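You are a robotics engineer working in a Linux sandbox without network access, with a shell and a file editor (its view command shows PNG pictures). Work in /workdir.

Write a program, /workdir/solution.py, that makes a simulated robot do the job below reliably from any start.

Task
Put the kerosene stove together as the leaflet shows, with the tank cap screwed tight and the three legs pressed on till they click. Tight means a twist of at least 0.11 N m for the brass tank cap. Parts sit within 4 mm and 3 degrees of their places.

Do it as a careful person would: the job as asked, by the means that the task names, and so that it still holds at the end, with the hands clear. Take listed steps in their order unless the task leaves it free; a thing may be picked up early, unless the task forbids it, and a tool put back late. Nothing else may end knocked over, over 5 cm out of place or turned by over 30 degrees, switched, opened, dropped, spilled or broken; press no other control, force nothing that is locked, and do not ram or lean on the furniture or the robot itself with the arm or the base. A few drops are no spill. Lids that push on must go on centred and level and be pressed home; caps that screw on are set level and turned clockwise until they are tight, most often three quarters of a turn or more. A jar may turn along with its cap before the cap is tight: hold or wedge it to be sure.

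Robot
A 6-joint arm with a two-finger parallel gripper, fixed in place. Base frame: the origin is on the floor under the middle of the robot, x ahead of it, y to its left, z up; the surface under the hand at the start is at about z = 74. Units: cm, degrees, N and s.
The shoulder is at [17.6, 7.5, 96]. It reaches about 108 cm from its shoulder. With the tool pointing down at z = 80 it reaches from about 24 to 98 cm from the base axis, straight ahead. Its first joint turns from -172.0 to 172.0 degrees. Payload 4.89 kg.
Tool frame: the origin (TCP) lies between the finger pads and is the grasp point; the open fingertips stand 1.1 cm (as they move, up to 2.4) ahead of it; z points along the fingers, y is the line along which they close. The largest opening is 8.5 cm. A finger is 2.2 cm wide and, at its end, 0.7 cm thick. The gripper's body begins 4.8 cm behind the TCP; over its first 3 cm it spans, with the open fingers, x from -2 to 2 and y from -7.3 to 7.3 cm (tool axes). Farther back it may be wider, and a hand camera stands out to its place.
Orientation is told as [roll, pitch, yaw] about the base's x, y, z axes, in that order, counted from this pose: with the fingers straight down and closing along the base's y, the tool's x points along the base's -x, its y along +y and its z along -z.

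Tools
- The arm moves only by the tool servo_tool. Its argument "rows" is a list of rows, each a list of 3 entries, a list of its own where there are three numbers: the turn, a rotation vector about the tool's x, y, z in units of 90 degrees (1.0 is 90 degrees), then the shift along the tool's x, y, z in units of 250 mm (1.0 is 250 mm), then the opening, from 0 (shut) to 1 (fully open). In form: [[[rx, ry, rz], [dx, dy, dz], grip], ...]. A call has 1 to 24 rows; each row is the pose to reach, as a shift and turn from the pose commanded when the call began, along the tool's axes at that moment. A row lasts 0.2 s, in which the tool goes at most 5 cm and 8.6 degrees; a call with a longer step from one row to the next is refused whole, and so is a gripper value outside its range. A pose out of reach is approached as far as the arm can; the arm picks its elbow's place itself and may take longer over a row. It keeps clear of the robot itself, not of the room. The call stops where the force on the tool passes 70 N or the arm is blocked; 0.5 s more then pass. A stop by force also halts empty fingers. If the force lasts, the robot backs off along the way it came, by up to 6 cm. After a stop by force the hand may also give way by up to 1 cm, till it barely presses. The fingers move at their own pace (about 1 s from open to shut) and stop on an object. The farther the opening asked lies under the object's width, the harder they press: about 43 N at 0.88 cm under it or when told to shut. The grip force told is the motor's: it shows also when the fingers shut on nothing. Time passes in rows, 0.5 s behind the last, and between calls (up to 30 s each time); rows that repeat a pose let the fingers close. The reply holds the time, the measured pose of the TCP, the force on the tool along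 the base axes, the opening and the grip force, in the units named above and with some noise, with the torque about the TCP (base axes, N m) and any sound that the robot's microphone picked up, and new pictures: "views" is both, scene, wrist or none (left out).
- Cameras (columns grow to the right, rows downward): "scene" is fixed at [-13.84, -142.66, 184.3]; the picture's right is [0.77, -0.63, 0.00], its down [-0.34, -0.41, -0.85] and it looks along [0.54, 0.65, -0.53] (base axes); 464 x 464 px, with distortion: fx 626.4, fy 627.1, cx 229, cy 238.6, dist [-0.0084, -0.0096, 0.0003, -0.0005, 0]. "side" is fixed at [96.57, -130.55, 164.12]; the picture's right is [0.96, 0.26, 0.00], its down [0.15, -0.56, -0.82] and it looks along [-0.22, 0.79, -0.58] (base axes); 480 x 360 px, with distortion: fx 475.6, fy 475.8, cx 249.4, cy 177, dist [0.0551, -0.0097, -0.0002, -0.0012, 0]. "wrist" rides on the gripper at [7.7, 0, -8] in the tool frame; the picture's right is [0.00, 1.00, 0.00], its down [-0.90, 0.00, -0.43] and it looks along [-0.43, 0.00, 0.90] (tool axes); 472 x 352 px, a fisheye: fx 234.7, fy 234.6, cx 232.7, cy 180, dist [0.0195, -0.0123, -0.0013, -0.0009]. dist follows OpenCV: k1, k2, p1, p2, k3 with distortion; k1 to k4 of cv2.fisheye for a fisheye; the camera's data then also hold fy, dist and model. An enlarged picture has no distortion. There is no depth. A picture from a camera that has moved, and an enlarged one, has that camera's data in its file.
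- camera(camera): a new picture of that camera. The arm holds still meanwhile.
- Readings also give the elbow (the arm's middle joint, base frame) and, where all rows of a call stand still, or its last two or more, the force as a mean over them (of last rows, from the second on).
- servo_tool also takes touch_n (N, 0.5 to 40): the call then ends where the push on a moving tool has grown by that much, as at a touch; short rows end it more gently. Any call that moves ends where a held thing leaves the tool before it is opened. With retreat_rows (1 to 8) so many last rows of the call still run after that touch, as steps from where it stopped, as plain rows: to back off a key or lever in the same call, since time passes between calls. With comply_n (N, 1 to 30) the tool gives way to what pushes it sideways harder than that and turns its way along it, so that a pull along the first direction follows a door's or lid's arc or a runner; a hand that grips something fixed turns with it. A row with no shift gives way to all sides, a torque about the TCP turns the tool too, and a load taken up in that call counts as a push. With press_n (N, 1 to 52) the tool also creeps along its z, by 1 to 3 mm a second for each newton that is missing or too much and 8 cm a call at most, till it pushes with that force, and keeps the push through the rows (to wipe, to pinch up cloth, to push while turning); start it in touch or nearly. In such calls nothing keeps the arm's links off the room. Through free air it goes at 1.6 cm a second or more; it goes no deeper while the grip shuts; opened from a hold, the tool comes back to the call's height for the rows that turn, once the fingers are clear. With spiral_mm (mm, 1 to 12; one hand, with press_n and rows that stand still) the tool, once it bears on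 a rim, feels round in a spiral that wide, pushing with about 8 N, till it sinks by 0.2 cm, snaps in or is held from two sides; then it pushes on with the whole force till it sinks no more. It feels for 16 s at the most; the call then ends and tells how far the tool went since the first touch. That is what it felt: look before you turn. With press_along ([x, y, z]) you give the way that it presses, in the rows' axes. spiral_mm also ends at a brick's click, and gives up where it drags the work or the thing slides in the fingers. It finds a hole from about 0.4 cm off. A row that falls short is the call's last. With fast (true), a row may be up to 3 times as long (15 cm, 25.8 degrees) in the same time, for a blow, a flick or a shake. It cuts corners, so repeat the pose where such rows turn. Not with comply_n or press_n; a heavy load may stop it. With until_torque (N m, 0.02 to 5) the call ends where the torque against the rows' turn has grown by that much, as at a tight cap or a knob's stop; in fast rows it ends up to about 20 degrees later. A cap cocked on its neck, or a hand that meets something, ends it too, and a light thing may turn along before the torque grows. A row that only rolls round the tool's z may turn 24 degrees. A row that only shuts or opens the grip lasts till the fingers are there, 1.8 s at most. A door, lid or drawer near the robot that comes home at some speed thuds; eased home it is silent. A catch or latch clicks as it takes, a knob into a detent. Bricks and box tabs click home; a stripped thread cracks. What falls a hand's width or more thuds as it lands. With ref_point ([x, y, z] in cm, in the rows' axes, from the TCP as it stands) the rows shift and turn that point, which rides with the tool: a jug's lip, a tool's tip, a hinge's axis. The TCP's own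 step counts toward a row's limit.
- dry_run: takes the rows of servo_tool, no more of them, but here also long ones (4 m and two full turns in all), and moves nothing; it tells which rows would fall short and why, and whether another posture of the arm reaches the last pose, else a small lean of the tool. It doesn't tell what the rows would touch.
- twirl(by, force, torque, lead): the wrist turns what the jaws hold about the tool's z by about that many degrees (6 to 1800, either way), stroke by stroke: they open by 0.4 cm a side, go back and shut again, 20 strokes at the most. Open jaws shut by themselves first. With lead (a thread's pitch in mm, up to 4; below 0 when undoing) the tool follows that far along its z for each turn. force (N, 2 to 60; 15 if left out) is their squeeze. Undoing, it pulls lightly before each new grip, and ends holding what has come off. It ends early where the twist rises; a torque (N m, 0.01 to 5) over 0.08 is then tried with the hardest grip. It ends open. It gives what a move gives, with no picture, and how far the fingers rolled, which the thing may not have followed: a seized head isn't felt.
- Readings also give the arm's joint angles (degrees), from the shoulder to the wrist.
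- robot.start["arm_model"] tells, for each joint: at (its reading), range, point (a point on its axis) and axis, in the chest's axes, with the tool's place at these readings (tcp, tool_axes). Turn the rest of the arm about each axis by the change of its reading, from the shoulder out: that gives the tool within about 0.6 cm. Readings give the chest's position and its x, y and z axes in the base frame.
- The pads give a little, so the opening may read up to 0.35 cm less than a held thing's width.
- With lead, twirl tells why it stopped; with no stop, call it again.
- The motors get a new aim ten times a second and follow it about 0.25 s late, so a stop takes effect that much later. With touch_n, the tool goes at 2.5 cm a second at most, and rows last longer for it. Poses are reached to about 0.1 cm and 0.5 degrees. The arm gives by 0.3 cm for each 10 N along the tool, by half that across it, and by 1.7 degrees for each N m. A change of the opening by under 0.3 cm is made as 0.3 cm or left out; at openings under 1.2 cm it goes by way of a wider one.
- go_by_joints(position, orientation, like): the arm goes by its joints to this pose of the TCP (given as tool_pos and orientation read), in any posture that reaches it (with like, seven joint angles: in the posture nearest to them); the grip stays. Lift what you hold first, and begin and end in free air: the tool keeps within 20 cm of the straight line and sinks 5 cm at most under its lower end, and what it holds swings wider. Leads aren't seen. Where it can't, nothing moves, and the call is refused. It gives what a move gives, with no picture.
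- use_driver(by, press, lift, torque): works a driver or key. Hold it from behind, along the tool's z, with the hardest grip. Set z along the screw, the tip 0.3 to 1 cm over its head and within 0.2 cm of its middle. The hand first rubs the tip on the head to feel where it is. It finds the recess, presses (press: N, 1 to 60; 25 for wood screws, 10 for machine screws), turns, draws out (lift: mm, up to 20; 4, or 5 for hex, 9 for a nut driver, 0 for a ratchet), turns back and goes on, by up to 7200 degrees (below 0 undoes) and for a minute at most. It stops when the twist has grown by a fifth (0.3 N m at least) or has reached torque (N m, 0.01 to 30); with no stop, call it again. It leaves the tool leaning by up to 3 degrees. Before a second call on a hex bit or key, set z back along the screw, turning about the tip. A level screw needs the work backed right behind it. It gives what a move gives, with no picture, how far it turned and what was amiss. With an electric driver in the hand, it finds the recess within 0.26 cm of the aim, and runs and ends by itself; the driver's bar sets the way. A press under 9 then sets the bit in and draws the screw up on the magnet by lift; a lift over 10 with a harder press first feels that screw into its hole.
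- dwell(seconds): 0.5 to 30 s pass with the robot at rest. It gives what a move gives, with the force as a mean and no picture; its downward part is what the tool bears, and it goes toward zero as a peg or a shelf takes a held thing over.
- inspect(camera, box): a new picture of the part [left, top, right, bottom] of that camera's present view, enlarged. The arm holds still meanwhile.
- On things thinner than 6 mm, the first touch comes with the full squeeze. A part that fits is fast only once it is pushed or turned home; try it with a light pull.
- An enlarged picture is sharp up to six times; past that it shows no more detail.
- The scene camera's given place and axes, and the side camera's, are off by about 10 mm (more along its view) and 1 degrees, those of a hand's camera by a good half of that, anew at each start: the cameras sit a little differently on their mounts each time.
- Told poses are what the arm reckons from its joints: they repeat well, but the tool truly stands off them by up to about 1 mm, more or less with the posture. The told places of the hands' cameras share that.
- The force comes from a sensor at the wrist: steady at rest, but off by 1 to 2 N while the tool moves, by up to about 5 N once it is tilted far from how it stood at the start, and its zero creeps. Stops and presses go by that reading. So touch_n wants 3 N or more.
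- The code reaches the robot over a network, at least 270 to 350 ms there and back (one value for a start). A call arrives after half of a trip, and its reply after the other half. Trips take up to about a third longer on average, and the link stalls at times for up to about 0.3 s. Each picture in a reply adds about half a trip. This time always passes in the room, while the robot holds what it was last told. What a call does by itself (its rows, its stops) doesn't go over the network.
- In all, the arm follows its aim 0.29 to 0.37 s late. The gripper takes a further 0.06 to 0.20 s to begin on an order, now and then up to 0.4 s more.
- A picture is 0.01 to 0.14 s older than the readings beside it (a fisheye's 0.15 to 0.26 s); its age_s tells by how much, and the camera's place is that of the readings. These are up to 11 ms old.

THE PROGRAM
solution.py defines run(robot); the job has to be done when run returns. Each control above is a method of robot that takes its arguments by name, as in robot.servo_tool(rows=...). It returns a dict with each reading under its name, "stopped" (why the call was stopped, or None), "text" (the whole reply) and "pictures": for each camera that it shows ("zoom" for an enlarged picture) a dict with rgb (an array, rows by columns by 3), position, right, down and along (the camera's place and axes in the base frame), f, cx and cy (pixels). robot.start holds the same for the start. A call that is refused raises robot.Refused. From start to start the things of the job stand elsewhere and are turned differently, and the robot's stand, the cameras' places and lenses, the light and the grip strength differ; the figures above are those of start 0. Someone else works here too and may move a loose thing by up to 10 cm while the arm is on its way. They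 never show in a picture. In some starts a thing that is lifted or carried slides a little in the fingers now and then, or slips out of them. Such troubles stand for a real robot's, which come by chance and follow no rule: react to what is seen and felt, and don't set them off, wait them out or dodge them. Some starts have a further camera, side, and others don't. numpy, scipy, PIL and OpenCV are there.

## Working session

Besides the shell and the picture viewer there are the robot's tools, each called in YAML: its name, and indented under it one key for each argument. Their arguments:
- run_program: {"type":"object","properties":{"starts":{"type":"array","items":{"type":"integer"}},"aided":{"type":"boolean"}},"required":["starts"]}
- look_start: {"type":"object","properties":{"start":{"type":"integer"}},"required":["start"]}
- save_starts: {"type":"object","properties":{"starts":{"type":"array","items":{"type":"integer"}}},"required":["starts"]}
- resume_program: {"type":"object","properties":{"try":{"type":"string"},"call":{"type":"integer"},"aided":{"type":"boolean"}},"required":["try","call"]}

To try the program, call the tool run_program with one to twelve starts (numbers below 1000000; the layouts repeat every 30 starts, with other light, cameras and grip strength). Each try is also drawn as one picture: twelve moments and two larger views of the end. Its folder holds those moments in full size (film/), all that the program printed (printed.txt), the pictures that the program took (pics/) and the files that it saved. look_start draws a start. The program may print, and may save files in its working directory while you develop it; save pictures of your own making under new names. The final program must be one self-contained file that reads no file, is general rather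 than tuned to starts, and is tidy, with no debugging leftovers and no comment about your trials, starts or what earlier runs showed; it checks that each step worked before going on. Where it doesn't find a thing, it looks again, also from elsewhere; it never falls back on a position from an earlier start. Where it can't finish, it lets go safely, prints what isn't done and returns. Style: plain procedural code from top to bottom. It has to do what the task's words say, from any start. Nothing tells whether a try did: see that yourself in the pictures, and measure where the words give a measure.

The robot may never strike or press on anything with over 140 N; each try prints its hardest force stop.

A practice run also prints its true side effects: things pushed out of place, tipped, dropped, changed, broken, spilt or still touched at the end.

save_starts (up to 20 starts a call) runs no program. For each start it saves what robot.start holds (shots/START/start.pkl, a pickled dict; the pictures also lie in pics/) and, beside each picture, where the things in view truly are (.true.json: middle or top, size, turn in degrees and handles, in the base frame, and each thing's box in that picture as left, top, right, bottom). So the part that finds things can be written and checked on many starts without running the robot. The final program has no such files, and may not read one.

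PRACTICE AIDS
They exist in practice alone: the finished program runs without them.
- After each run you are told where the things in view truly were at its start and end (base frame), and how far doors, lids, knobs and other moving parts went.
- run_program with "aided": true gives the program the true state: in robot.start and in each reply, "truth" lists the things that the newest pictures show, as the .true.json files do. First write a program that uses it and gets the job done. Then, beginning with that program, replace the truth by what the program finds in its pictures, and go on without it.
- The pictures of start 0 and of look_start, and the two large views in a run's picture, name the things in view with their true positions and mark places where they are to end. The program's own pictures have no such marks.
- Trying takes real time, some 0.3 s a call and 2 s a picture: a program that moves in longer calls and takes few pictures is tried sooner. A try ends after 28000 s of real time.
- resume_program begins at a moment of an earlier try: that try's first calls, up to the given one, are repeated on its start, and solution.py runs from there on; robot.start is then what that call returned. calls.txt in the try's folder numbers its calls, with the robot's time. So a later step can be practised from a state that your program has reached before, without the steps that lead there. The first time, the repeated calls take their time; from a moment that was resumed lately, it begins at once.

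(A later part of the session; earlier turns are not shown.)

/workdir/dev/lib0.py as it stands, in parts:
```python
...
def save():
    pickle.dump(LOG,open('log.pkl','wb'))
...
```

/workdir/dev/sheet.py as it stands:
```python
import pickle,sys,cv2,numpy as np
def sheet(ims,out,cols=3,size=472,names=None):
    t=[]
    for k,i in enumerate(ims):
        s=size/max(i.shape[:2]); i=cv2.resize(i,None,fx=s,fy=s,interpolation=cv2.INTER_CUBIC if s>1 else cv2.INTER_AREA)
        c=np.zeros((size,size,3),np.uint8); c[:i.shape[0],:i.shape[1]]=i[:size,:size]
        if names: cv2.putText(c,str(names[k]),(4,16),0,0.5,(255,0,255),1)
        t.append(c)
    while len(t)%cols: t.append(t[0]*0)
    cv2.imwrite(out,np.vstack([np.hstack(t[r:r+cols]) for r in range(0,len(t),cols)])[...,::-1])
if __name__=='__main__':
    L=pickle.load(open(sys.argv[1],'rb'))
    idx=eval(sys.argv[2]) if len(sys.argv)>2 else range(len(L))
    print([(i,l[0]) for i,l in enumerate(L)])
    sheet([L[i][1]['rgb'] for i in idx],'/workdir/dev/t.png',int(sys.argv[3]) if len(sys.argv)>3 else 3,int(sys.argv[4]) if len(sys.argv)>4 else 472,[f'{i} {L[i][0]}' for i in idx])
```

View /workdir/dev/t1.png

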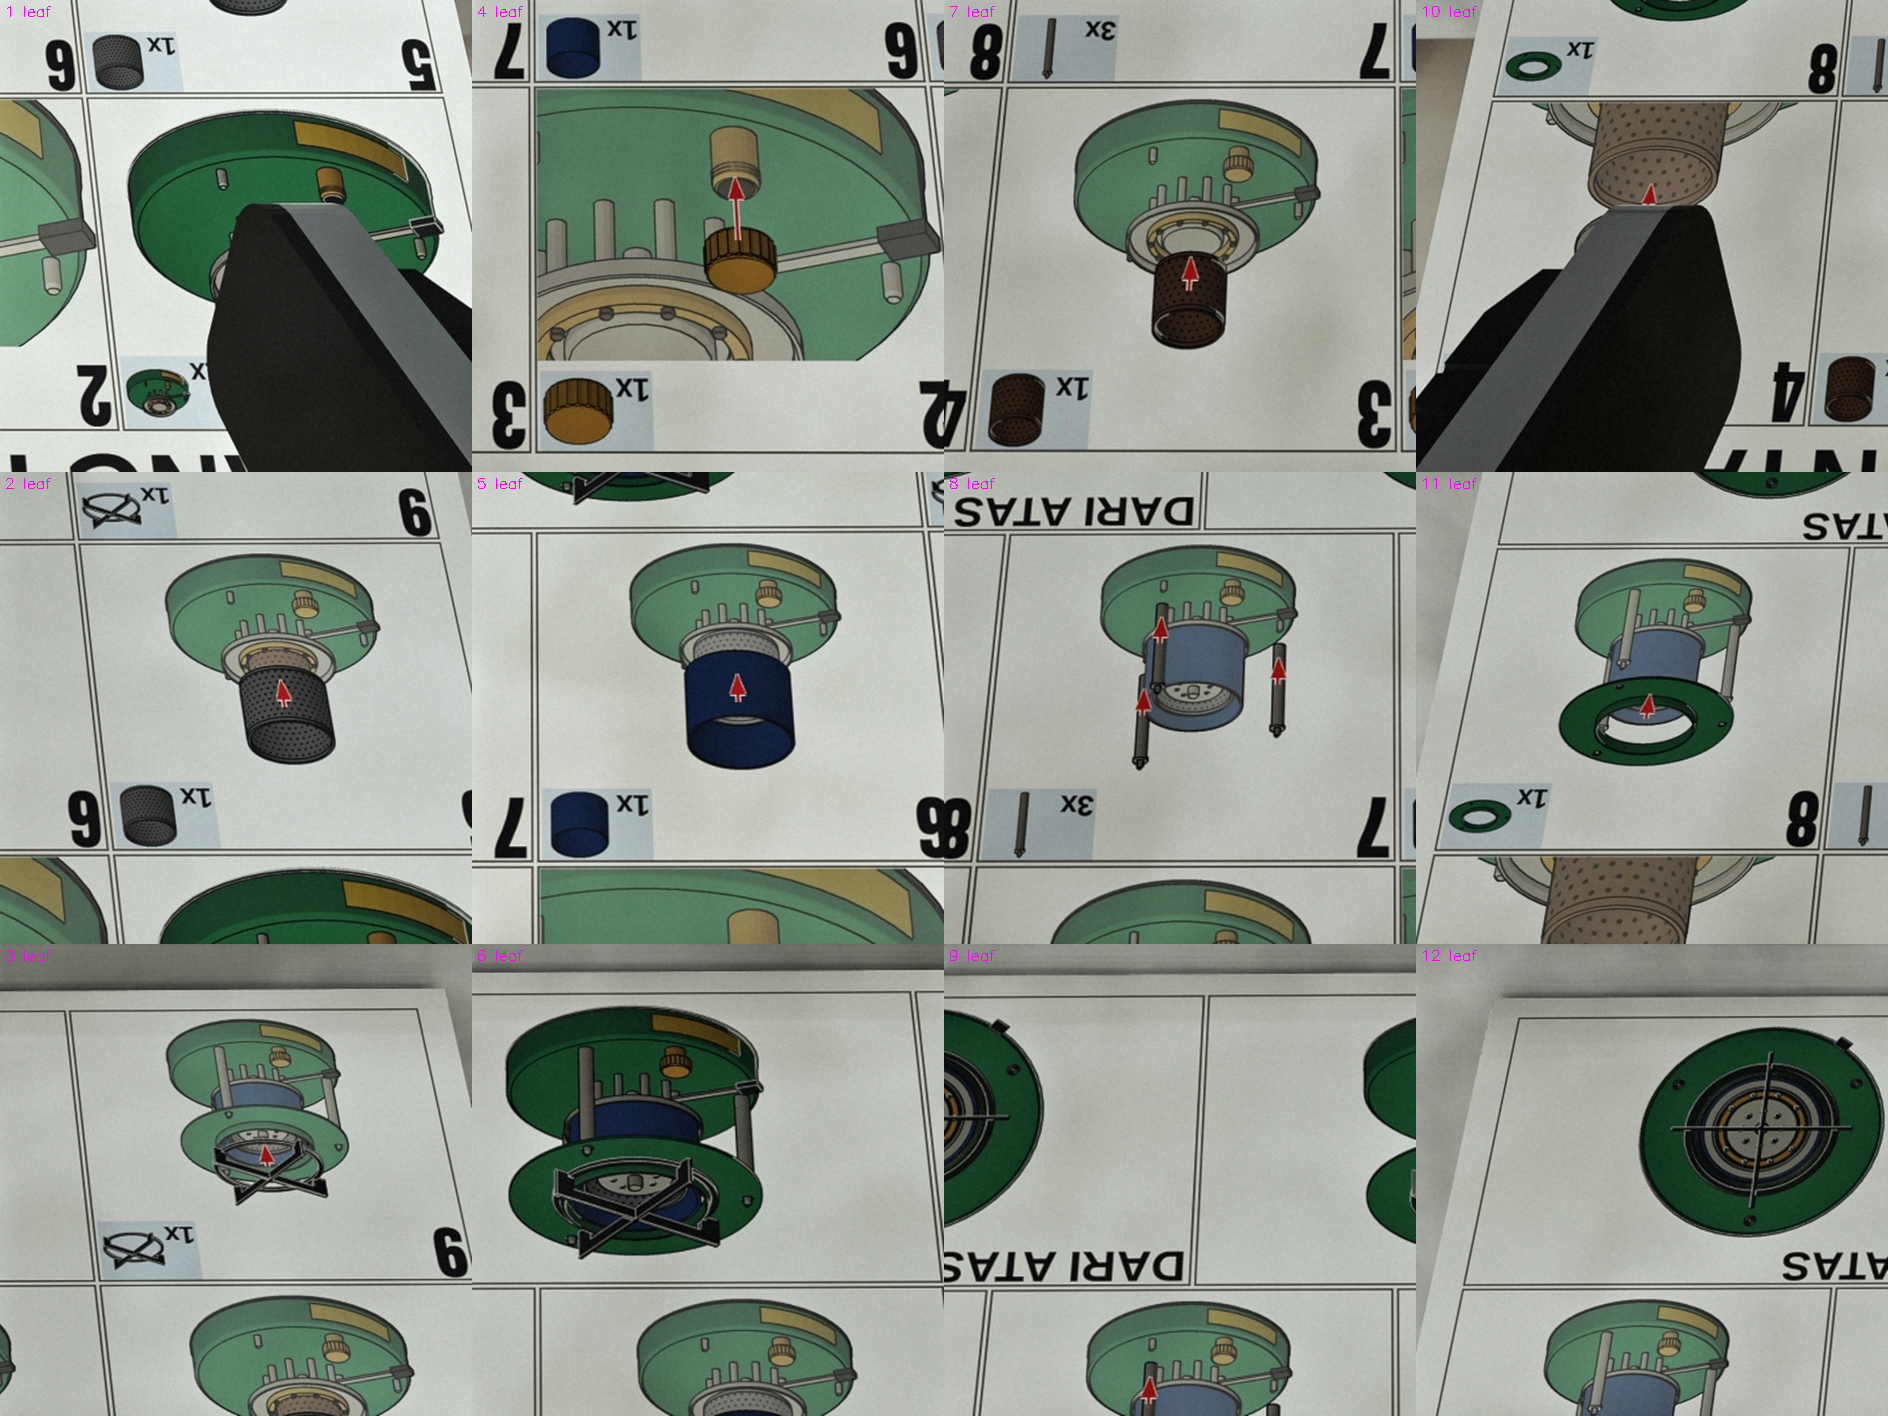

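View /workdir/dev/t.png

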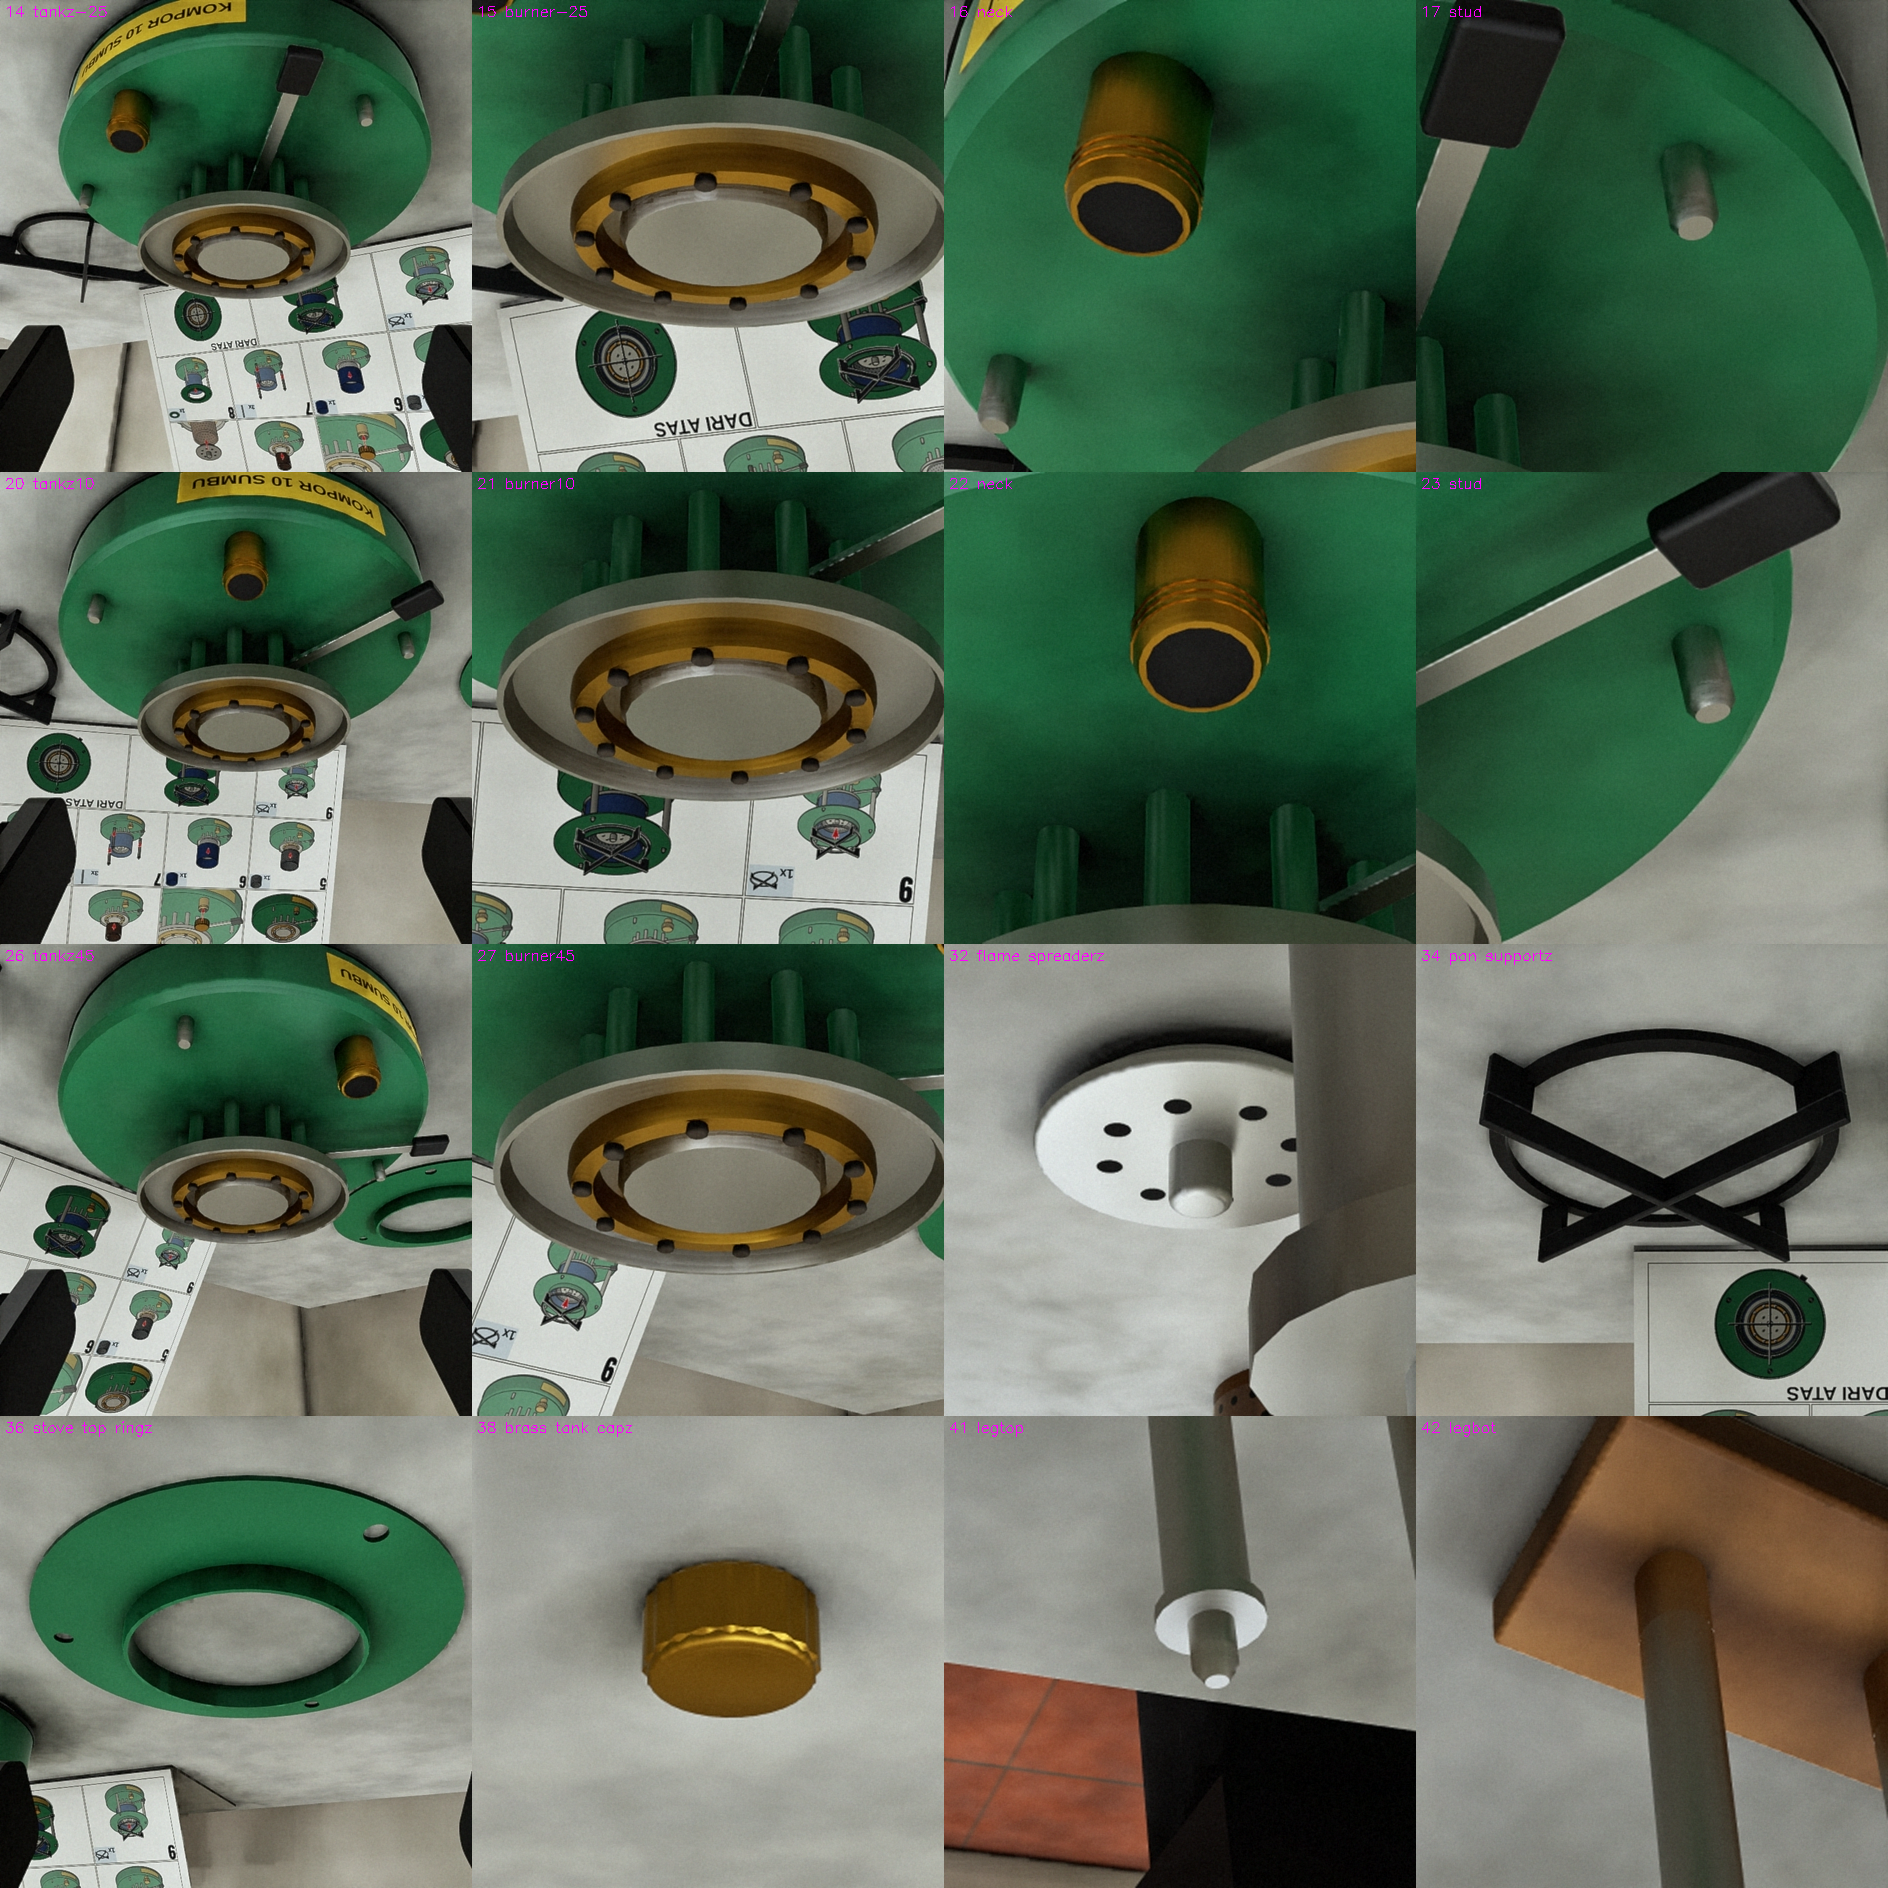

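```bash
cd /workdir; cat > dev/an.py <<'E'
import pickle,numpy as np,cv2,sys
from scipy.spatial.transform import Rotation as Rot
from scipy.optimize import least_squares
from scipy import ndimage as ndi
sys.path.insert(0,'/workdir/dev')
from sheet import sheet
def load(r): return pickle.load(open(f'/workdir/runs/{r}/log.pkl','rb'))
def axes(c):
    A=np.array([c['right'],c['down'],c['along']]).T
    u,_,v=np.linalg.svd(A); return u@v
def fix(c,he):
    c=dict(c); A=axes(c); c['position']=c['position']+A@he[:3]; A=A@Rot.from_rotvec(he[3:6],degrees=True).as_matrix()
    c['right'],c['down'],c['along']=A.T; return c
def project(c,P):
    q=(np.atleast_2d(P)-c['position'])@np.array([c['right'],c['down'],c['along']]).T
    if c.get('model')=='fisheye':
        r=np.hypot(q[:,0],q[:,1])+1e-9; t=np.arctan2(r,q[:,2]); k=c['dist']
        td=t*(1+k[0]*t**2+k[1]*t**4+k[2]*t**6+k[3]*t**8); x=q[:,0]/r*td; y=q[:,1]/r*td
    else:
        x=q[:,0]/q[:,2]; y=q[:,1]/q[:,2]
    return np.c_[x*c['f']+c['cx'],y*c.get('fy',c['f'])+c['cy']]
def ray(c,u):
    u=np.atleast_2d(u).astype(float)
    return np.c_[(u[:,0]-c['cx'])/c['f'],(u[:,1]-c['cy'])/c['f'],np.ones(len(u))]@np.array([c['right'],c['down'],c['along']])
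def onplane(c,u,z):
    d=ray(c,u); return c['position']+d*((z-c['position'][2])/d[:,2])[:,None]
def tri(obs):
    A=np.zeros((3,3));b=np.zeros(3)
    for c,u in obs:
        d=ray(c,u)[0]; d/=np.linalg.norm(d); M=np.eye(3)-np.outer(d,d); A+=M; b+=M@c['position']
    P=np.linalg.solve(A,b); return P,[np.round(project(c,P)[0]-u,1) for c,u in obs]
def circ(C,r,n=180):
    a=np.arange(n)*2*np.pi/n; return np.array(C)+r*np.c_[np.cos(a),np.sin(a),0*a]
def overlay(c,circles,s=2):
    im=cv2.resize(c['rgb'],None,fx=s,fy=s,interpolation=cv2.INTER_CUBIC)
    for C,r in circles:
        for u in project(c,circ(C,r,72)):
            u=(u+.5)*s-.5
            cv2.circle(im,(int(round(u[0]*16)),int(round(u[1]*16))),16,(255,0,255),-1,cv2.LINE_AA,4)
    return im
def radial(c,C,r0,r1,n=360,dr=0.01):
    rs=np.arange(r0,r1,dr); out=[]
    for r in rs:
        u=project(c,circ(C,r,n)); out.append(np.stack([ndi.map_coordinates(c['rgb'][...,k].astype(float),[u[:,1],u[:,0]],order=1) for k in range(3)],-1))
    return rs,np.array(out)
E
cat > dev/m1.py <<'E'
from an import *
A=load('005_start25');B=load('006_start25')
views=[A[i][1] for i in (2,5,8,11)]
obs=[]
for c in views:
    rgb=c['rgb'].astype(float); g=cv2.GaussianBlur(rgb[...,0],(0,0),1)
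    o=[]
    a=np.radians(18+36*np.arange(10)); P=np.c_[65+4.13*np.cos(a),5+4.13*np.sin(a),np.full(10,84.2)]
    U=project(c,P)
    for k,u in enumerate(U):
        for it in range(4):
            y,x=np.mgrid[-14:15,-14:15]; p=cv2.getRectSubPix(g.astype(np.float32),(29,29),tuple(u))
            m=(p<(p[14,14] if it>1 else p.min())+25)&(x*x+y*y<(14 if it<2 else 10)**2)
            u=u+[x[m].mean(),y[m].mean()]
        o.append(u)
    obs.append(np.array(o))
def res(x):
    a=np.radians(x[9]+36*np.arange(10)); P=np.c_[x[6]+x[10]*np.cos(a),x[7]+x[10]*np.sin(a),np.full(10,x[8])]
    return np.concatenate([(project(fix(c,x),P)-o).ravel() for c,o in zip(views,obs)]+[x[:6]*.3])
r=least_squares(res,[0,0,0,0,0,0,65,5,84.2,18,4.1],loss='soft_l1');print(r.x.round(3),np.std(r.fun))
ims=[]
for c,o in zip(views,obs):
    im=c['rgb'].copy()
    for u in o: cv2.circle(im,tuple(np.round(u).astype(int)),2,(255,0,255),-1)
    ims.append(im)
sheet(ims,'t.png',2,700)
E
cd dev; python3 m1.py
```

```text
[ 1.212 -2.588  1.771 -6.389 -3.421 -3.907 65.101  5.096 84.293 21.631
  3.891] 5.539849649779724
```

View /workdir/dev/t.png

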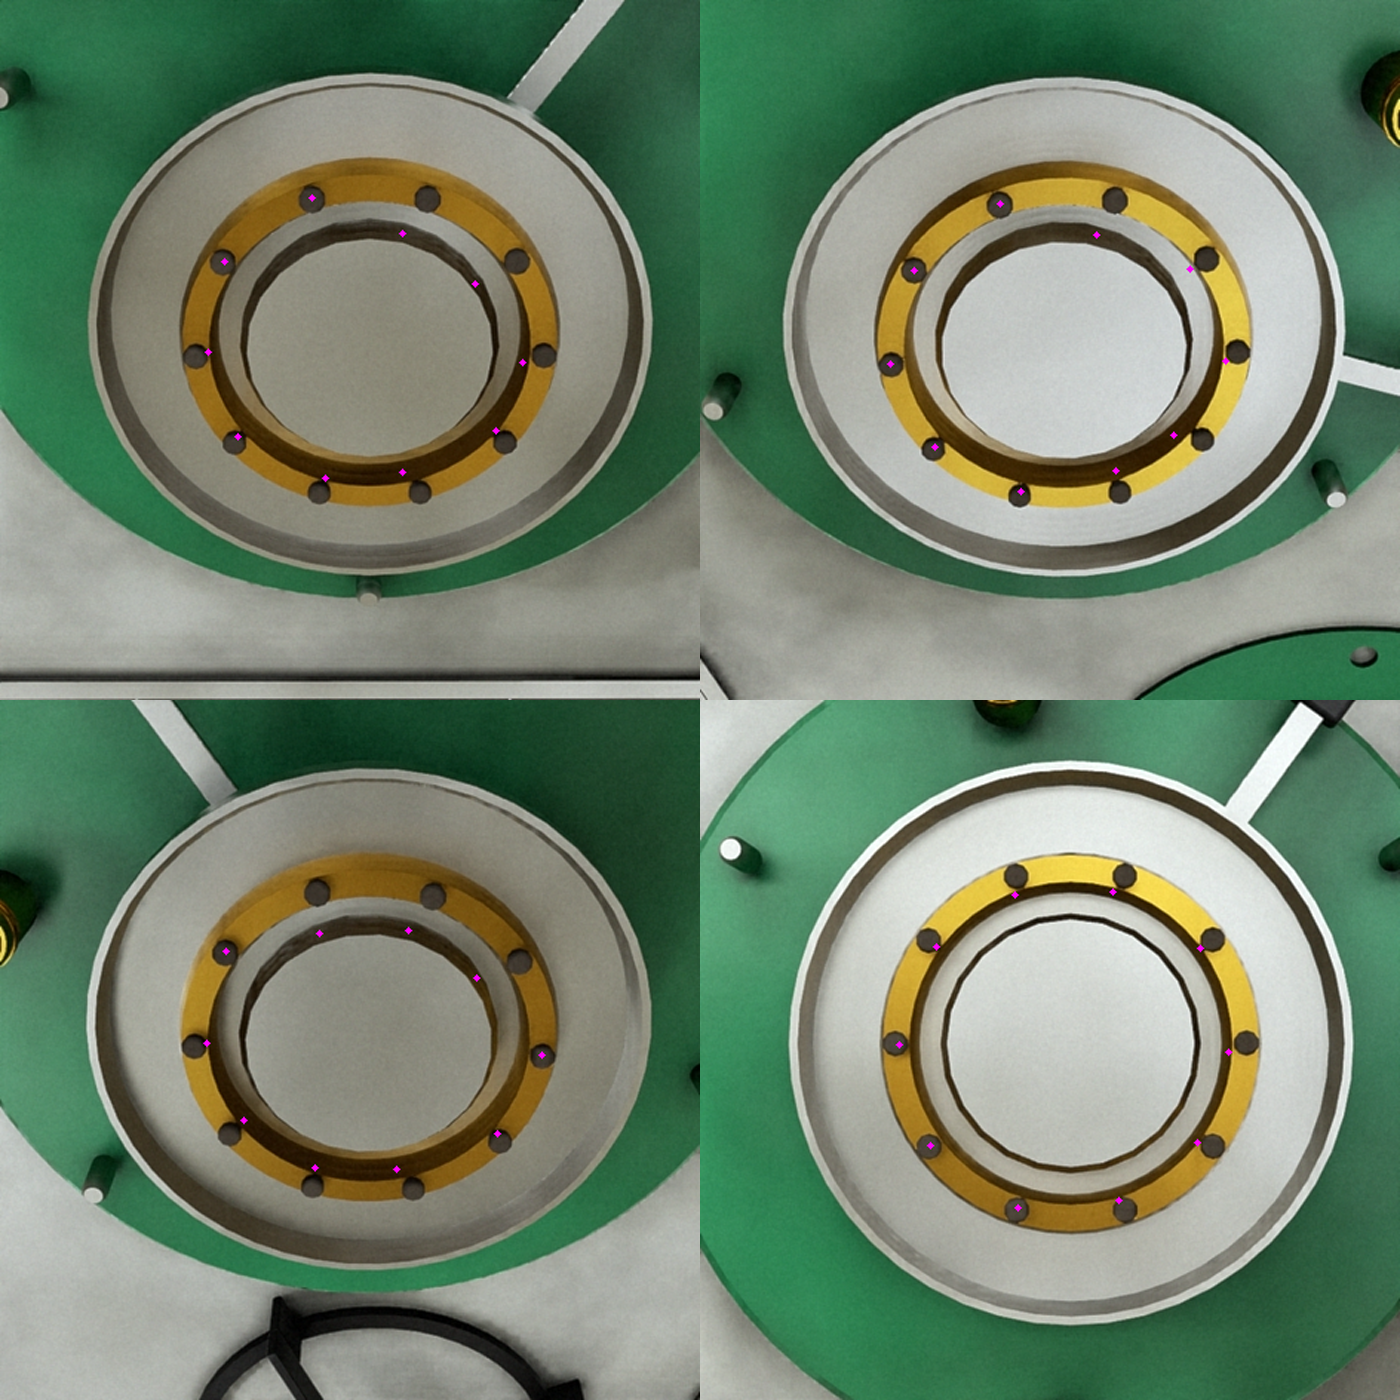

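```bash
cd /workdir/dev; cat >> an.py <<'E'
def smooth(c,s=0.8):
    if '_s' not in c: c['_s']=cv2.GaussianBlur(c['rgb'].astype(np.float32),(0,0),s)
    return c['_s']
def edges(c,P,Q,reach):
    "P model points, Q points a bit along tangent"
    u=project(c,P); t=project(c,Q)-u; t/=np.linalg.norm(t,axis=1)[:,None]; n=np.c_[t[:,1],-t[:,0]]
    s=np.arange(-reach-1,reach+1.01,0.25)
    xy=(u[:,None]+s[None,:,None]*n[:,None]).astype(np.float32)
    prof=cv2.remap(smooth(c),xy[...,0],xy[...,1],cv2.INTER_CUBIC,borderMode=cv2.BORDER_REPLICATE)
    g=np.linalg.norm(prof[:,4:]-prof[:,:-4],axis=2); s=s[2:-2]
    k=np.argmax(g[:,1:-1],1)+1; i=np.arange(len(u))
    a,b,d=g[i,k-1],g[i,k],g[i,k+1]; ok=(b>=a)&(b>=d)&(b>6)&(u.min(1)>3)&(u.max(1)<468)
    off=s[k]+0.25*np.clip((a-d)/(2*(a-2*b+d)-1e-6),-.5,.5)
    return u+off[:,None]*n,n,ok
def arc(C,r,n=120,a0=0,a1=360):
    a=np.radians(a0+np.arange(n)*(a1-a0)/n); f=lambda a:np.array(C)+r*np.c_[np.cos(a),np.sin(a),0*a]
    return f(a),f(a+.01)
def fit(model,x0,reaches,prior=None):
    "model(x)-> list of (cam,P,Q)"
    x=np.array(x0,float)
    for reach in reaches:
        E=[edges(c,P,Q,reach) for c,P,Q in model(x)]
        def res(x):
            r=[(((project(c,P)-e)*n).sum(1))[ok] for (c,P,Q),(e,n,ok) in zip(model(x),E)]
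            if prior: r.append(prior(x))
            return np.concatenate(r)
        s=least_squares(res,x,loss='cauchy',f_scale=max(0.4,reach/4)); x=s.x
    return x,np.median(abs(s.fun))
E
cat > m1.py <<'E'
from an import *
A=load('005_start25');B=load('006_start25')
views=[A[i][1] for i in (2,5,8,11)]
W=[[(420,492),(505,442),(543,355),(516,260),(427,198),(311,199),(223,262),(196,356),(234,443),(320,492)],
   [(890,364),(933,448),(1019,495),(1120,493),(1202,440),(1238,352),(1207,259),(1115,200),(1000,205),(913,270)],
   [(520,961),(433,896),(317,892),(226,952),(194,1045),(230,1134),(313,1186),(413,1188),(499,1141),(542,1055)][::1],
   [(1126,1210),(1212,1146),(1246,1043),(1212,940),(1124,875),(1015,875),(928,941),(895,1043),(929,1146),(1016,1210)]]
obs=[]
for c,w in zip(views,W):
    u=(np.array(w)%700+.5)*472/700-.5; P=onplane(c,u,84.2); a=np.degrees(np.arctan2(P[:,1]-5,P[:,0]-65))%360
    obs.append(u[np.argsort(a)])
def res(x):
    a=np.radians(x[9]+36*np.arange(10)); P=np.c_[x[6]+x[10]*np.cos(a),x[7]+x[10]*np.sin(a),np.full(10,x[8])]
    return np.concatenate([(project(fix(c,x),P)-o).ravel() for c,o in zip(views,obs)]+[x[:6]*.3])
r=least_squares(res,[0,0,0,0,0,0,65,5,84.2,18,4.1],loss='soft_l1');print(r.x.round(3),np.std(r.fun))
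x0=r.x
views+= [B[i][1] for i in (15,21,27)]
for c in views: smooth(c)
def model(x):
    out=[]
    for c in views:
        cc=fix(c,x); PQ=[]
        for a in np.radians(x[9]+36*np.arange(10)):
            PQ.append(arc([x[6]+x[10]*np.cos(a),x[7]+x[10]*np.sin(a),x[8]],x[11],16))
        PQ.append(arc([x[6],x[7],x[12]],x[13],120))
        out.append((cc,np.vstack([p for p,q in PQ]),np.vstack([q for p,q in PQ])))
    return out
x,e=fit(model,np.r_[x0,0.28,83.8,6.85],[4,3,2,1.5,1.5],lambda x:x[:6]*.3);print(x.round(3),e)
np.save('he25.npy',x)
sheet([overlay(fix(c,x),[([x[6],x[7],x[12]],x[13]),([x[6],x[7],x[8]],x[10])]) for c in views[:6]],'t.png',3,640)
E
python3 m1.py
```

```text
[-0.093  0.163 -0.265 -0.39  -0.488  0.308 65.072  5.104 84.528 17.788
  4.468] 0.4575475557412125
[-2.1100e-01  2.8600e-01 -6.5000e-02 -1.2600e-01 -2.3900e-01 -7.0000e-03
  6.5069e+01  5.1020e+00  8.4592e+01  1.8136e+01  4.4320e+00  3.1700e-01
  8.3498e+01  6.7680e+00] 0.3621840077644134
```

View /workdir/dev/t.png

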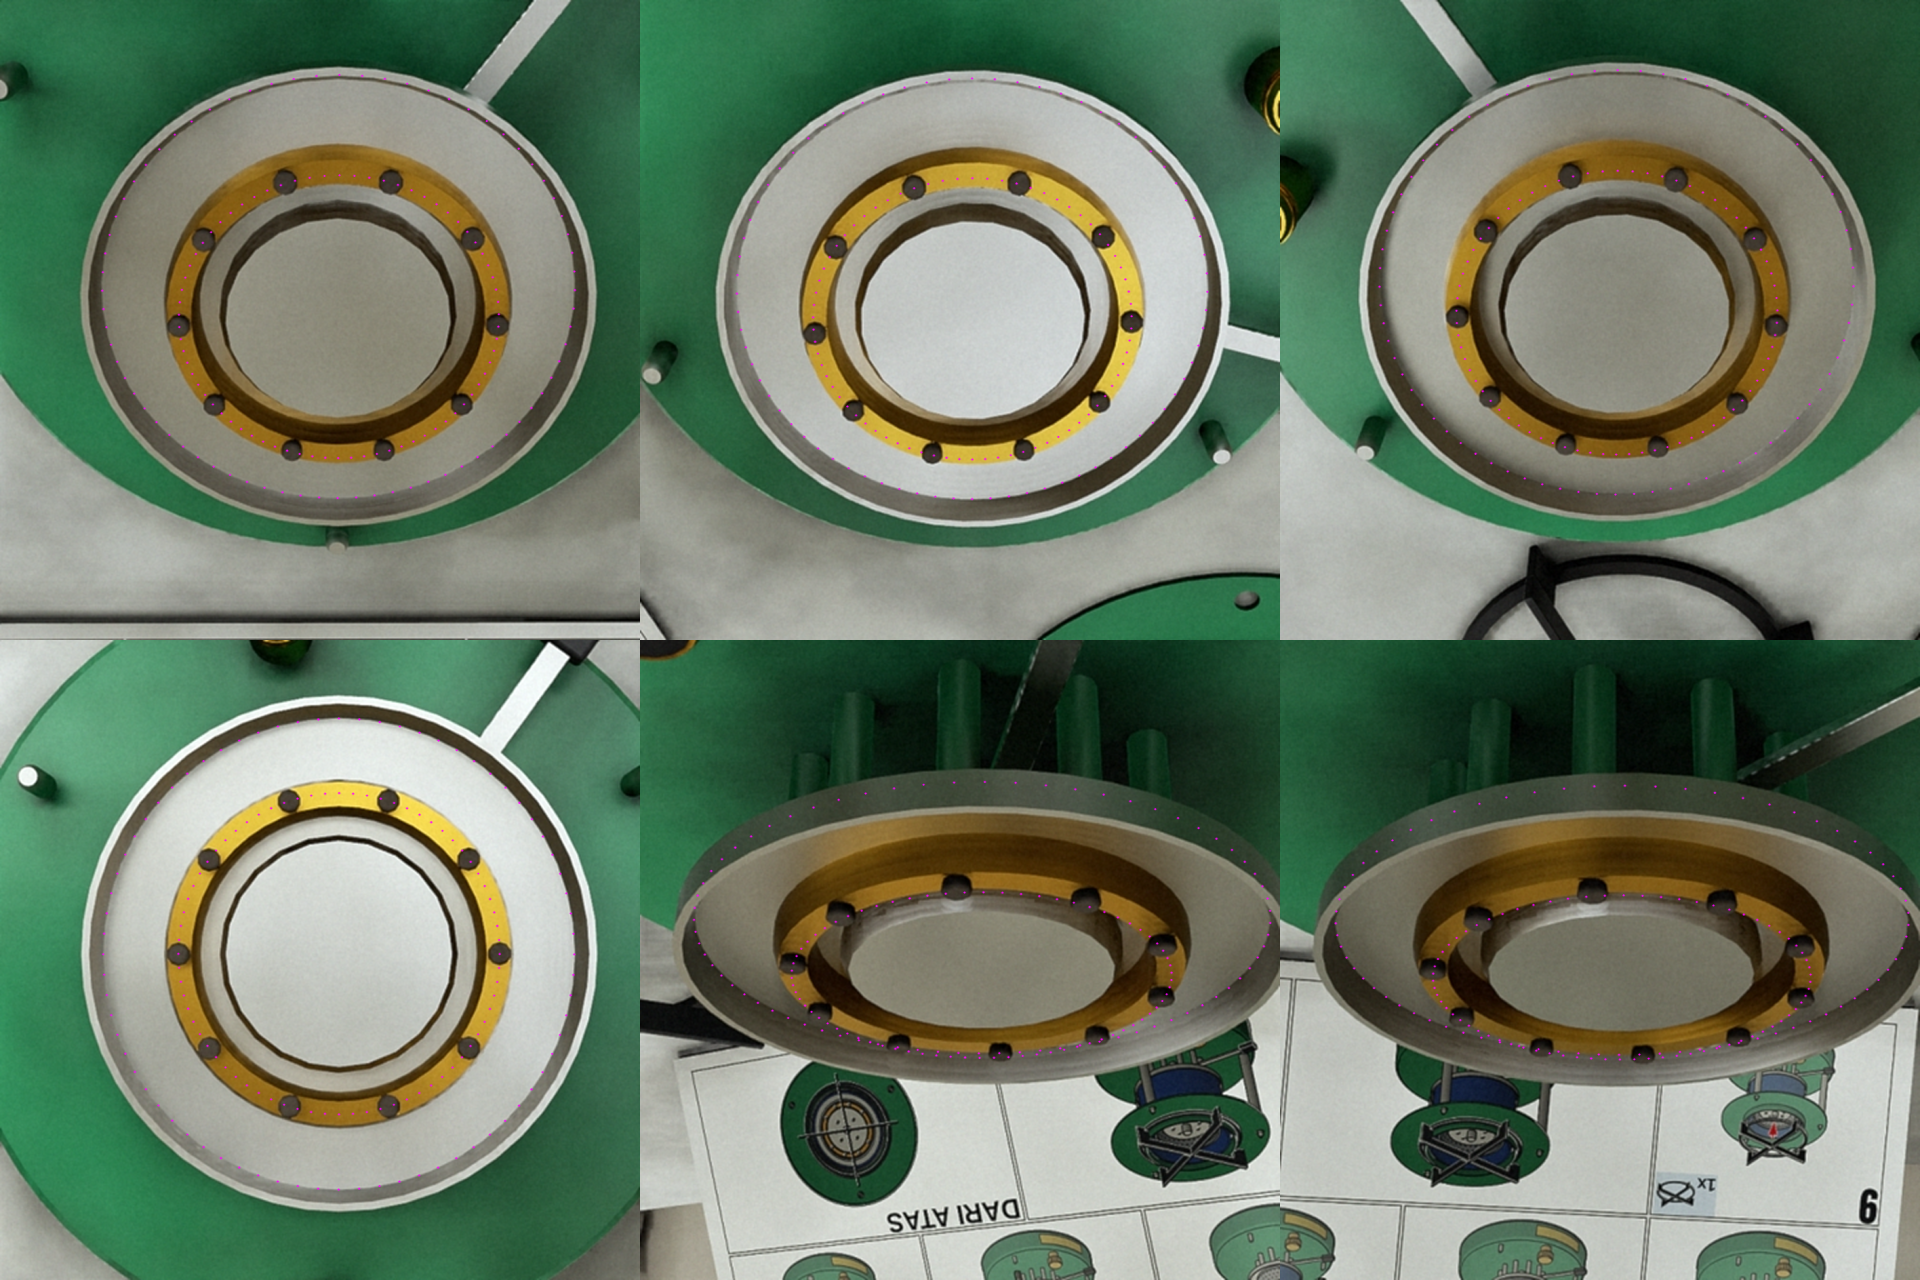

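```bash
cd /workdir/dev; cat >> an.py <<'E'
def grads(c,s=0.7):
    if '_g' not in c:
        im=cv2.GaussianBlur(c['rgb'].astype(np.float32),(0,0),s)
        c['_g']=(cv2.Sobel(im,cv2.CV_32F,1,0,ksize=1)/2,cv2.Sobel(im,cv2.CV_32F,0,1,ksize=1)/2)
    return c['_g']
def rzmap(views,C,rs,zs,n=90):
    M=np.zeros((len(zs),len(rs)))
    a=np.arange(n)*2*np.pi/n
    for c in views:
        gx,gy=grads(c)
        for i,z in enumerate(zs):
            f=lambda a:np.stack([C[0]+rs[:,None]*np.cos(a),C[1]+rs[:,None]*np.sin(a),np.full((len(rs),n),z)],-1).reshape(-1,3)
            u=project(c,f(a)); t=project(c,f(a+.01))-u; t/=np.linalg.norm(t,axis=1)[:,None]
            U=u.reshape(len(rs),n,2).astype(np.float32); t=t.reshape(len(rs),n,2)
            g=cv2.remap(gx,U[...,0],U[...,1],1)*t[...,1:2]-cv2.remap(gy,U[...,0],U[...,1],1)*t[...,0:1]
            M[i]+=np.sqrt(np.linalg.norm(g,axis=2)).mean(1)
    return M/len(views)
def peaks(M,rs,zs,k=14):
    mx=(M==ndi.maximum_filter(M,7)); i,j=np.nonzero(mx); o=np.argsort(-M[i,j])[:k]
    return [(round(rs[j[q]],2),round(zs[i[q]],2),round(M[i[q],j[q]],2)) for q in o]
def showrz(M,rs,zs,sc=4):
    im=cv2.applyColorMap(np.uint8(np.clip((M-M.min())/(M.max()-M.min()),0,1)**1.5*255),cv2.COLORMAP_TURBO)[::-1,:,::-1]
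    return cv2.resize(im,None,fx=sc,fy=sc,interpolation=0)
E
cat > m2.py <<'E'
from an import *
np.set_printoptions(suppress=True,legacy='1.25')
A=load('005_start25');B=load('006_start25');he=np.load('he25.npy')
F=lambda L,ii:[fix(L[i][1],he) for i in ii]
def go(name,views,C,r0,r1,z0,z1,refine=None,d=0.025):
    C=np.array(C,float)
    if refine:
        for c in views: smooth(c)
        x,e=fit(lambda x:[(c,*arc(x[:3],x[3])) for c in views],[*C,*refine],[6,4,2,1.5]); C=x[:2]; print(name,'fit',x.round(3),e)
    rs=np.arange(r0,r1,d);zs=np.arange(z0,z1,d*2); M=rzmap(views,C,rs,zs); print(name,peaks(M,rs,zs)); return M
go('burner',F(A,(2,5,8,11))+F(B,(15,21,27)),he[6:8],2.5,7.5,82.3,85)
go('tank',F(A,(1,4,7,10))+F(B,(14,20,26)),he[6:8],11,13,73.5,81)
go('narrow',F(A,(13,15)),[44.45,-25.1],2.8,3.9,73.5,81.2,(80.6,3.6))
go('wide',F(A,(17,19)),[47.55,-39.2],4.2,5.4,73.5,82.8,(82.2,5.1))
go('jacket',F(A,(21,23)),[72.85,-44.3],5.6,6.6,73.5,84.4,(83.8,6.3))
go('spreader',F(A,(25,27))+F(B,(32,)),[40.35,-7.4],0.3,4,73.8,77.2,(74.7,3.7))
go('support',F(A,(29,31))+F(B,(34,)),[74.05,-18.4],6,8.4,73.5,75.5,(74.5,7.6))
go('ring',F(A,(33,35))+F(B,(36,)),[64.15,37.5],6,12.6,73.6,76.2,(74.3,12.2))
go('cap',F(A,(37,39))+F(B,(38,)),[45.25,45.2],1,1.7,73.6,76,(75.5,1.4),0.0125)
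# neck and studs by triangulation
def U(i,xy,cols=4): return (np.array(xy)%472).astype(float)
print('neck',tri([(fix(B[16][1],he),U(0,(1133,215))),(fix(B[22][1],he),U(0,(1200,667))),(fix(A[1][1],he),U(0,(688,105))),(fix(A[10][1],he),U(0,(694,1527)))]))
print('stud+y',tri([(fix(B[17][1],he),U(0,(1695,228))),(fix(B[23][1],he),U(0,(1712,713))),(fix(A[5][1],he),U(0,(1373,808))),(fix(A[10][1],he),U(0,(825,1587)))]))
print('stud-y',tri([(fix(B[16][1],he),U(0,(994,425))),(fix(A[11][1],he),U(0,(964,1517))),(fix(A[8][1],he),U(0,(1007,1277))),(fix(A[10][1],he),U(0,(608,1588)))]))
print('stud back',tri([(fix(A[2][1],he),U(0,(1193,401))),(fix(A[5][1],he),U(0,(953,748))),(fix(A[10][1],he),U(0,(715,1774)))]))
E
python3 m2.py
```

```text
burner [(3.12, 84.35, 7.4), (7.17, 84.35, 7.09), (6.95, 84.35, 6.45), (4.1, 84.35, 5.7), (3.37, 83.85, 4.83), (3.32, 84.1, 4.77), (4.77, 84.35, 4.75), (6.77, 83.5, 4.64), (3.95, 83.5, 4.54), (3.25, 84.7, 4.41), (4.95, 83.5, 4.31), (3.27, 83.35, 4.09), (4.95, 83.9, 4.0), (3.77, 84.85, 3.92)]
tank [(12.78, 78.85, 4.01), (12.98, 78.65, 3.95), (12.53, 80.05, 3.02), (12.2, 80.8, 2.79), (12.2, 79.55, 2.59), (12.98, 79.85, 2.55), (11.88, 80.0, 2.55), (11.9, 80.95, 2.53), (11.15, 80.8, 2.52), (11.63, 80.45, 2.49), (12.7, 80.5, 2.44), (12.85, 75.6, 2.25), (12.1, 75.95, 2.16), (12.98, 77.3, 2.16)]
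narrow fit [ 44.478 -25.11   80.816   3.475] 0.20160829577959483
narrow [(3.8, 80.8, 6.32), (3.47, 80.8, 5.9), (3.85, 80.45, 5.21), (3.45, 80.3, 4.74), (3.57, 80.1, 4.73), (3.5, 73.75, 4.73), (3.42, 74.4, 4.68), (3.65, 79.65, 4.63), (3.35, 81.05, 4.63), (3.4, 74.65, 4.59), (3.02, 78.0, 4.56), (3.35, 75.1, 4.53), (3.07, 77.55, 4.49), (3.22, 76.2, 4.49)]
wide fit [ 47.585 -39.178  82.467   5.058] 0.11862181545803882
wide [(5.05, 82.5, 8.39), (5.28, 81.5, 7.01), (5.4, 80.9, 6.32), (5.0, 82.1, 5.71), (4.88, 82.75, 5.08), (5.38, 82.45, 4.56), (5.4, 80.25, 4.54), (5.1, 73.7, 4.32), (4.93, 74.8, 4.29), (4.88, 75.2, 4.27), (4.38, 78.4, 4.25), (4.78, 75.85, 4.23), (4.7, 76.3, 4.2), (4.55, 77.35, 4.19)]
jacket fit [ 72.833 -44.335  84.103   6.331] 0.1925331040476248
jacket [(6.33, 84.1, 5.97), (6.58, 84.25, 5.65), (6.53, 83.45, 4.0), (6.4, 73.5, 3.72), (6.2, 74.45, 3.62), (5.95, 75.75, 3.35), (5.83, 76.4, 3.28), (5.68, 77.2, 3.23), (5.73, 76.95, 3.23), (6.05, 82.9, 1.86), (5.62, 81.35, 1.82), (5.68, 81.55, 1.81), (5.62, 75.55, 1.78), (5.98, 73.5, 1.74)]
spreader fit [40.315 -7.409 74.818  3.868] 0.43802590089362897
spreader [(3.88, 74.8, 5.04), (0.65, 76.1, 4.75), (0.75, 76.1, 4.55), (0.78, 75.05, 3.6), (0.68, 74.75, 3.59), (0.78, 75.3, 3.58), (3.98, 74.0, 3.52), (3.7, 76.0, 3.45), (3.78, 75.5, 3.45), (0.65, 75.4, 3.33), (3.63, 76.5, 3.24), (3.6, 76.75, 3.19), (3.55, 77.05, 3.19), (0.78, 74.05, 3.02)]
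support fit [ 74.31  -18.428  73.999   7.44 ] 0.6576292876800973
support [(7.43, 74.0, 4.94), (7.35, 74.5, 3.68), (8.4, 74.35, 3.5), (7.1, 75.4, 3.18), (8.4, 74.95, 3.16), (7.98, 74.55, 2.85), (7.83, 74.9, 2.53), (8.4, 73.75, 2.09), (6.1, 75.4, 1.99), (6.05, 75.1, 1.77), (6.15, 73.6, 1.43), (6.4, 73.5, 1.42), (6.08, 73.9, 1.4)]
ring fit [64.115 37.57  74.18  12.947] 0.22055254520932932
ring [(7.15, 75.75, 5.76), (7.43, 75.8, 4.96), (6.85, 74.1, 4.18), (6.88, 73.75, 4.13), (7.75, 73.6, 4.06), (7.1, 73.95, 3.93), (6.48, 75.05, 3.89), (7.8, 74.55, 3.87), (7.55, 74.3, 3.84), (6.65, 74.6, 3.79), (8.05, 73.6, 3.61), (6.28, 76.15, 3.46), (12.58, 75.0, 3.34), (7.93, 75.25, 3.01)]
cap fit [45.229 45.241 75.556  1.498] 0.5011508656468486
cap [(1.5, 75.55, 5.38), (1.55, 73.95, 3.51), (1.62, 74.88, 2.81), (1.62, 73.6, 2.74), (1.54, 74.53, 2.64), (1.52, 74.75, 2.61), (1.27, 75.18, 1.93), (1.1, 74.13, 1.89), (1.01, 74.2, 1.82), (1.27, 73.8, 1.79), (1.05, 73.95, 1.74), (1.0, 73.98, 1.74), (1.01, 75.03, 1.71), (1.02, 75.83, 1.67)]
neck (array([54.28915439,  3.16441834, 81.52617631]), [array([-2.6,  0. ]), array([ 0.1, -0.9]), array([1.1, 0.5]), array([-0.5, -0.1])])
stud+y (array([59.3438927 , 14.97967506, 80.54508426]), [array([ 2.2, -0.6]), array([1.5, 0.1]), array([-0.6,  0.7]), array([-1. , -0.3])])
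stud-y (array([59.4277363 , -4.75151363, 80.45491969]), [array([ 1.7, -0.5]), array([1. , 0.3]), array([-0.3,  0.3]), array([-0.7, -0.3])])
stud back (array([76.45138909,  5.13874676, 80.39627924]), [array([-0.7,  0.9]), array([ 0.5, -1. ]), array([ 0.7, -0.1])])
```

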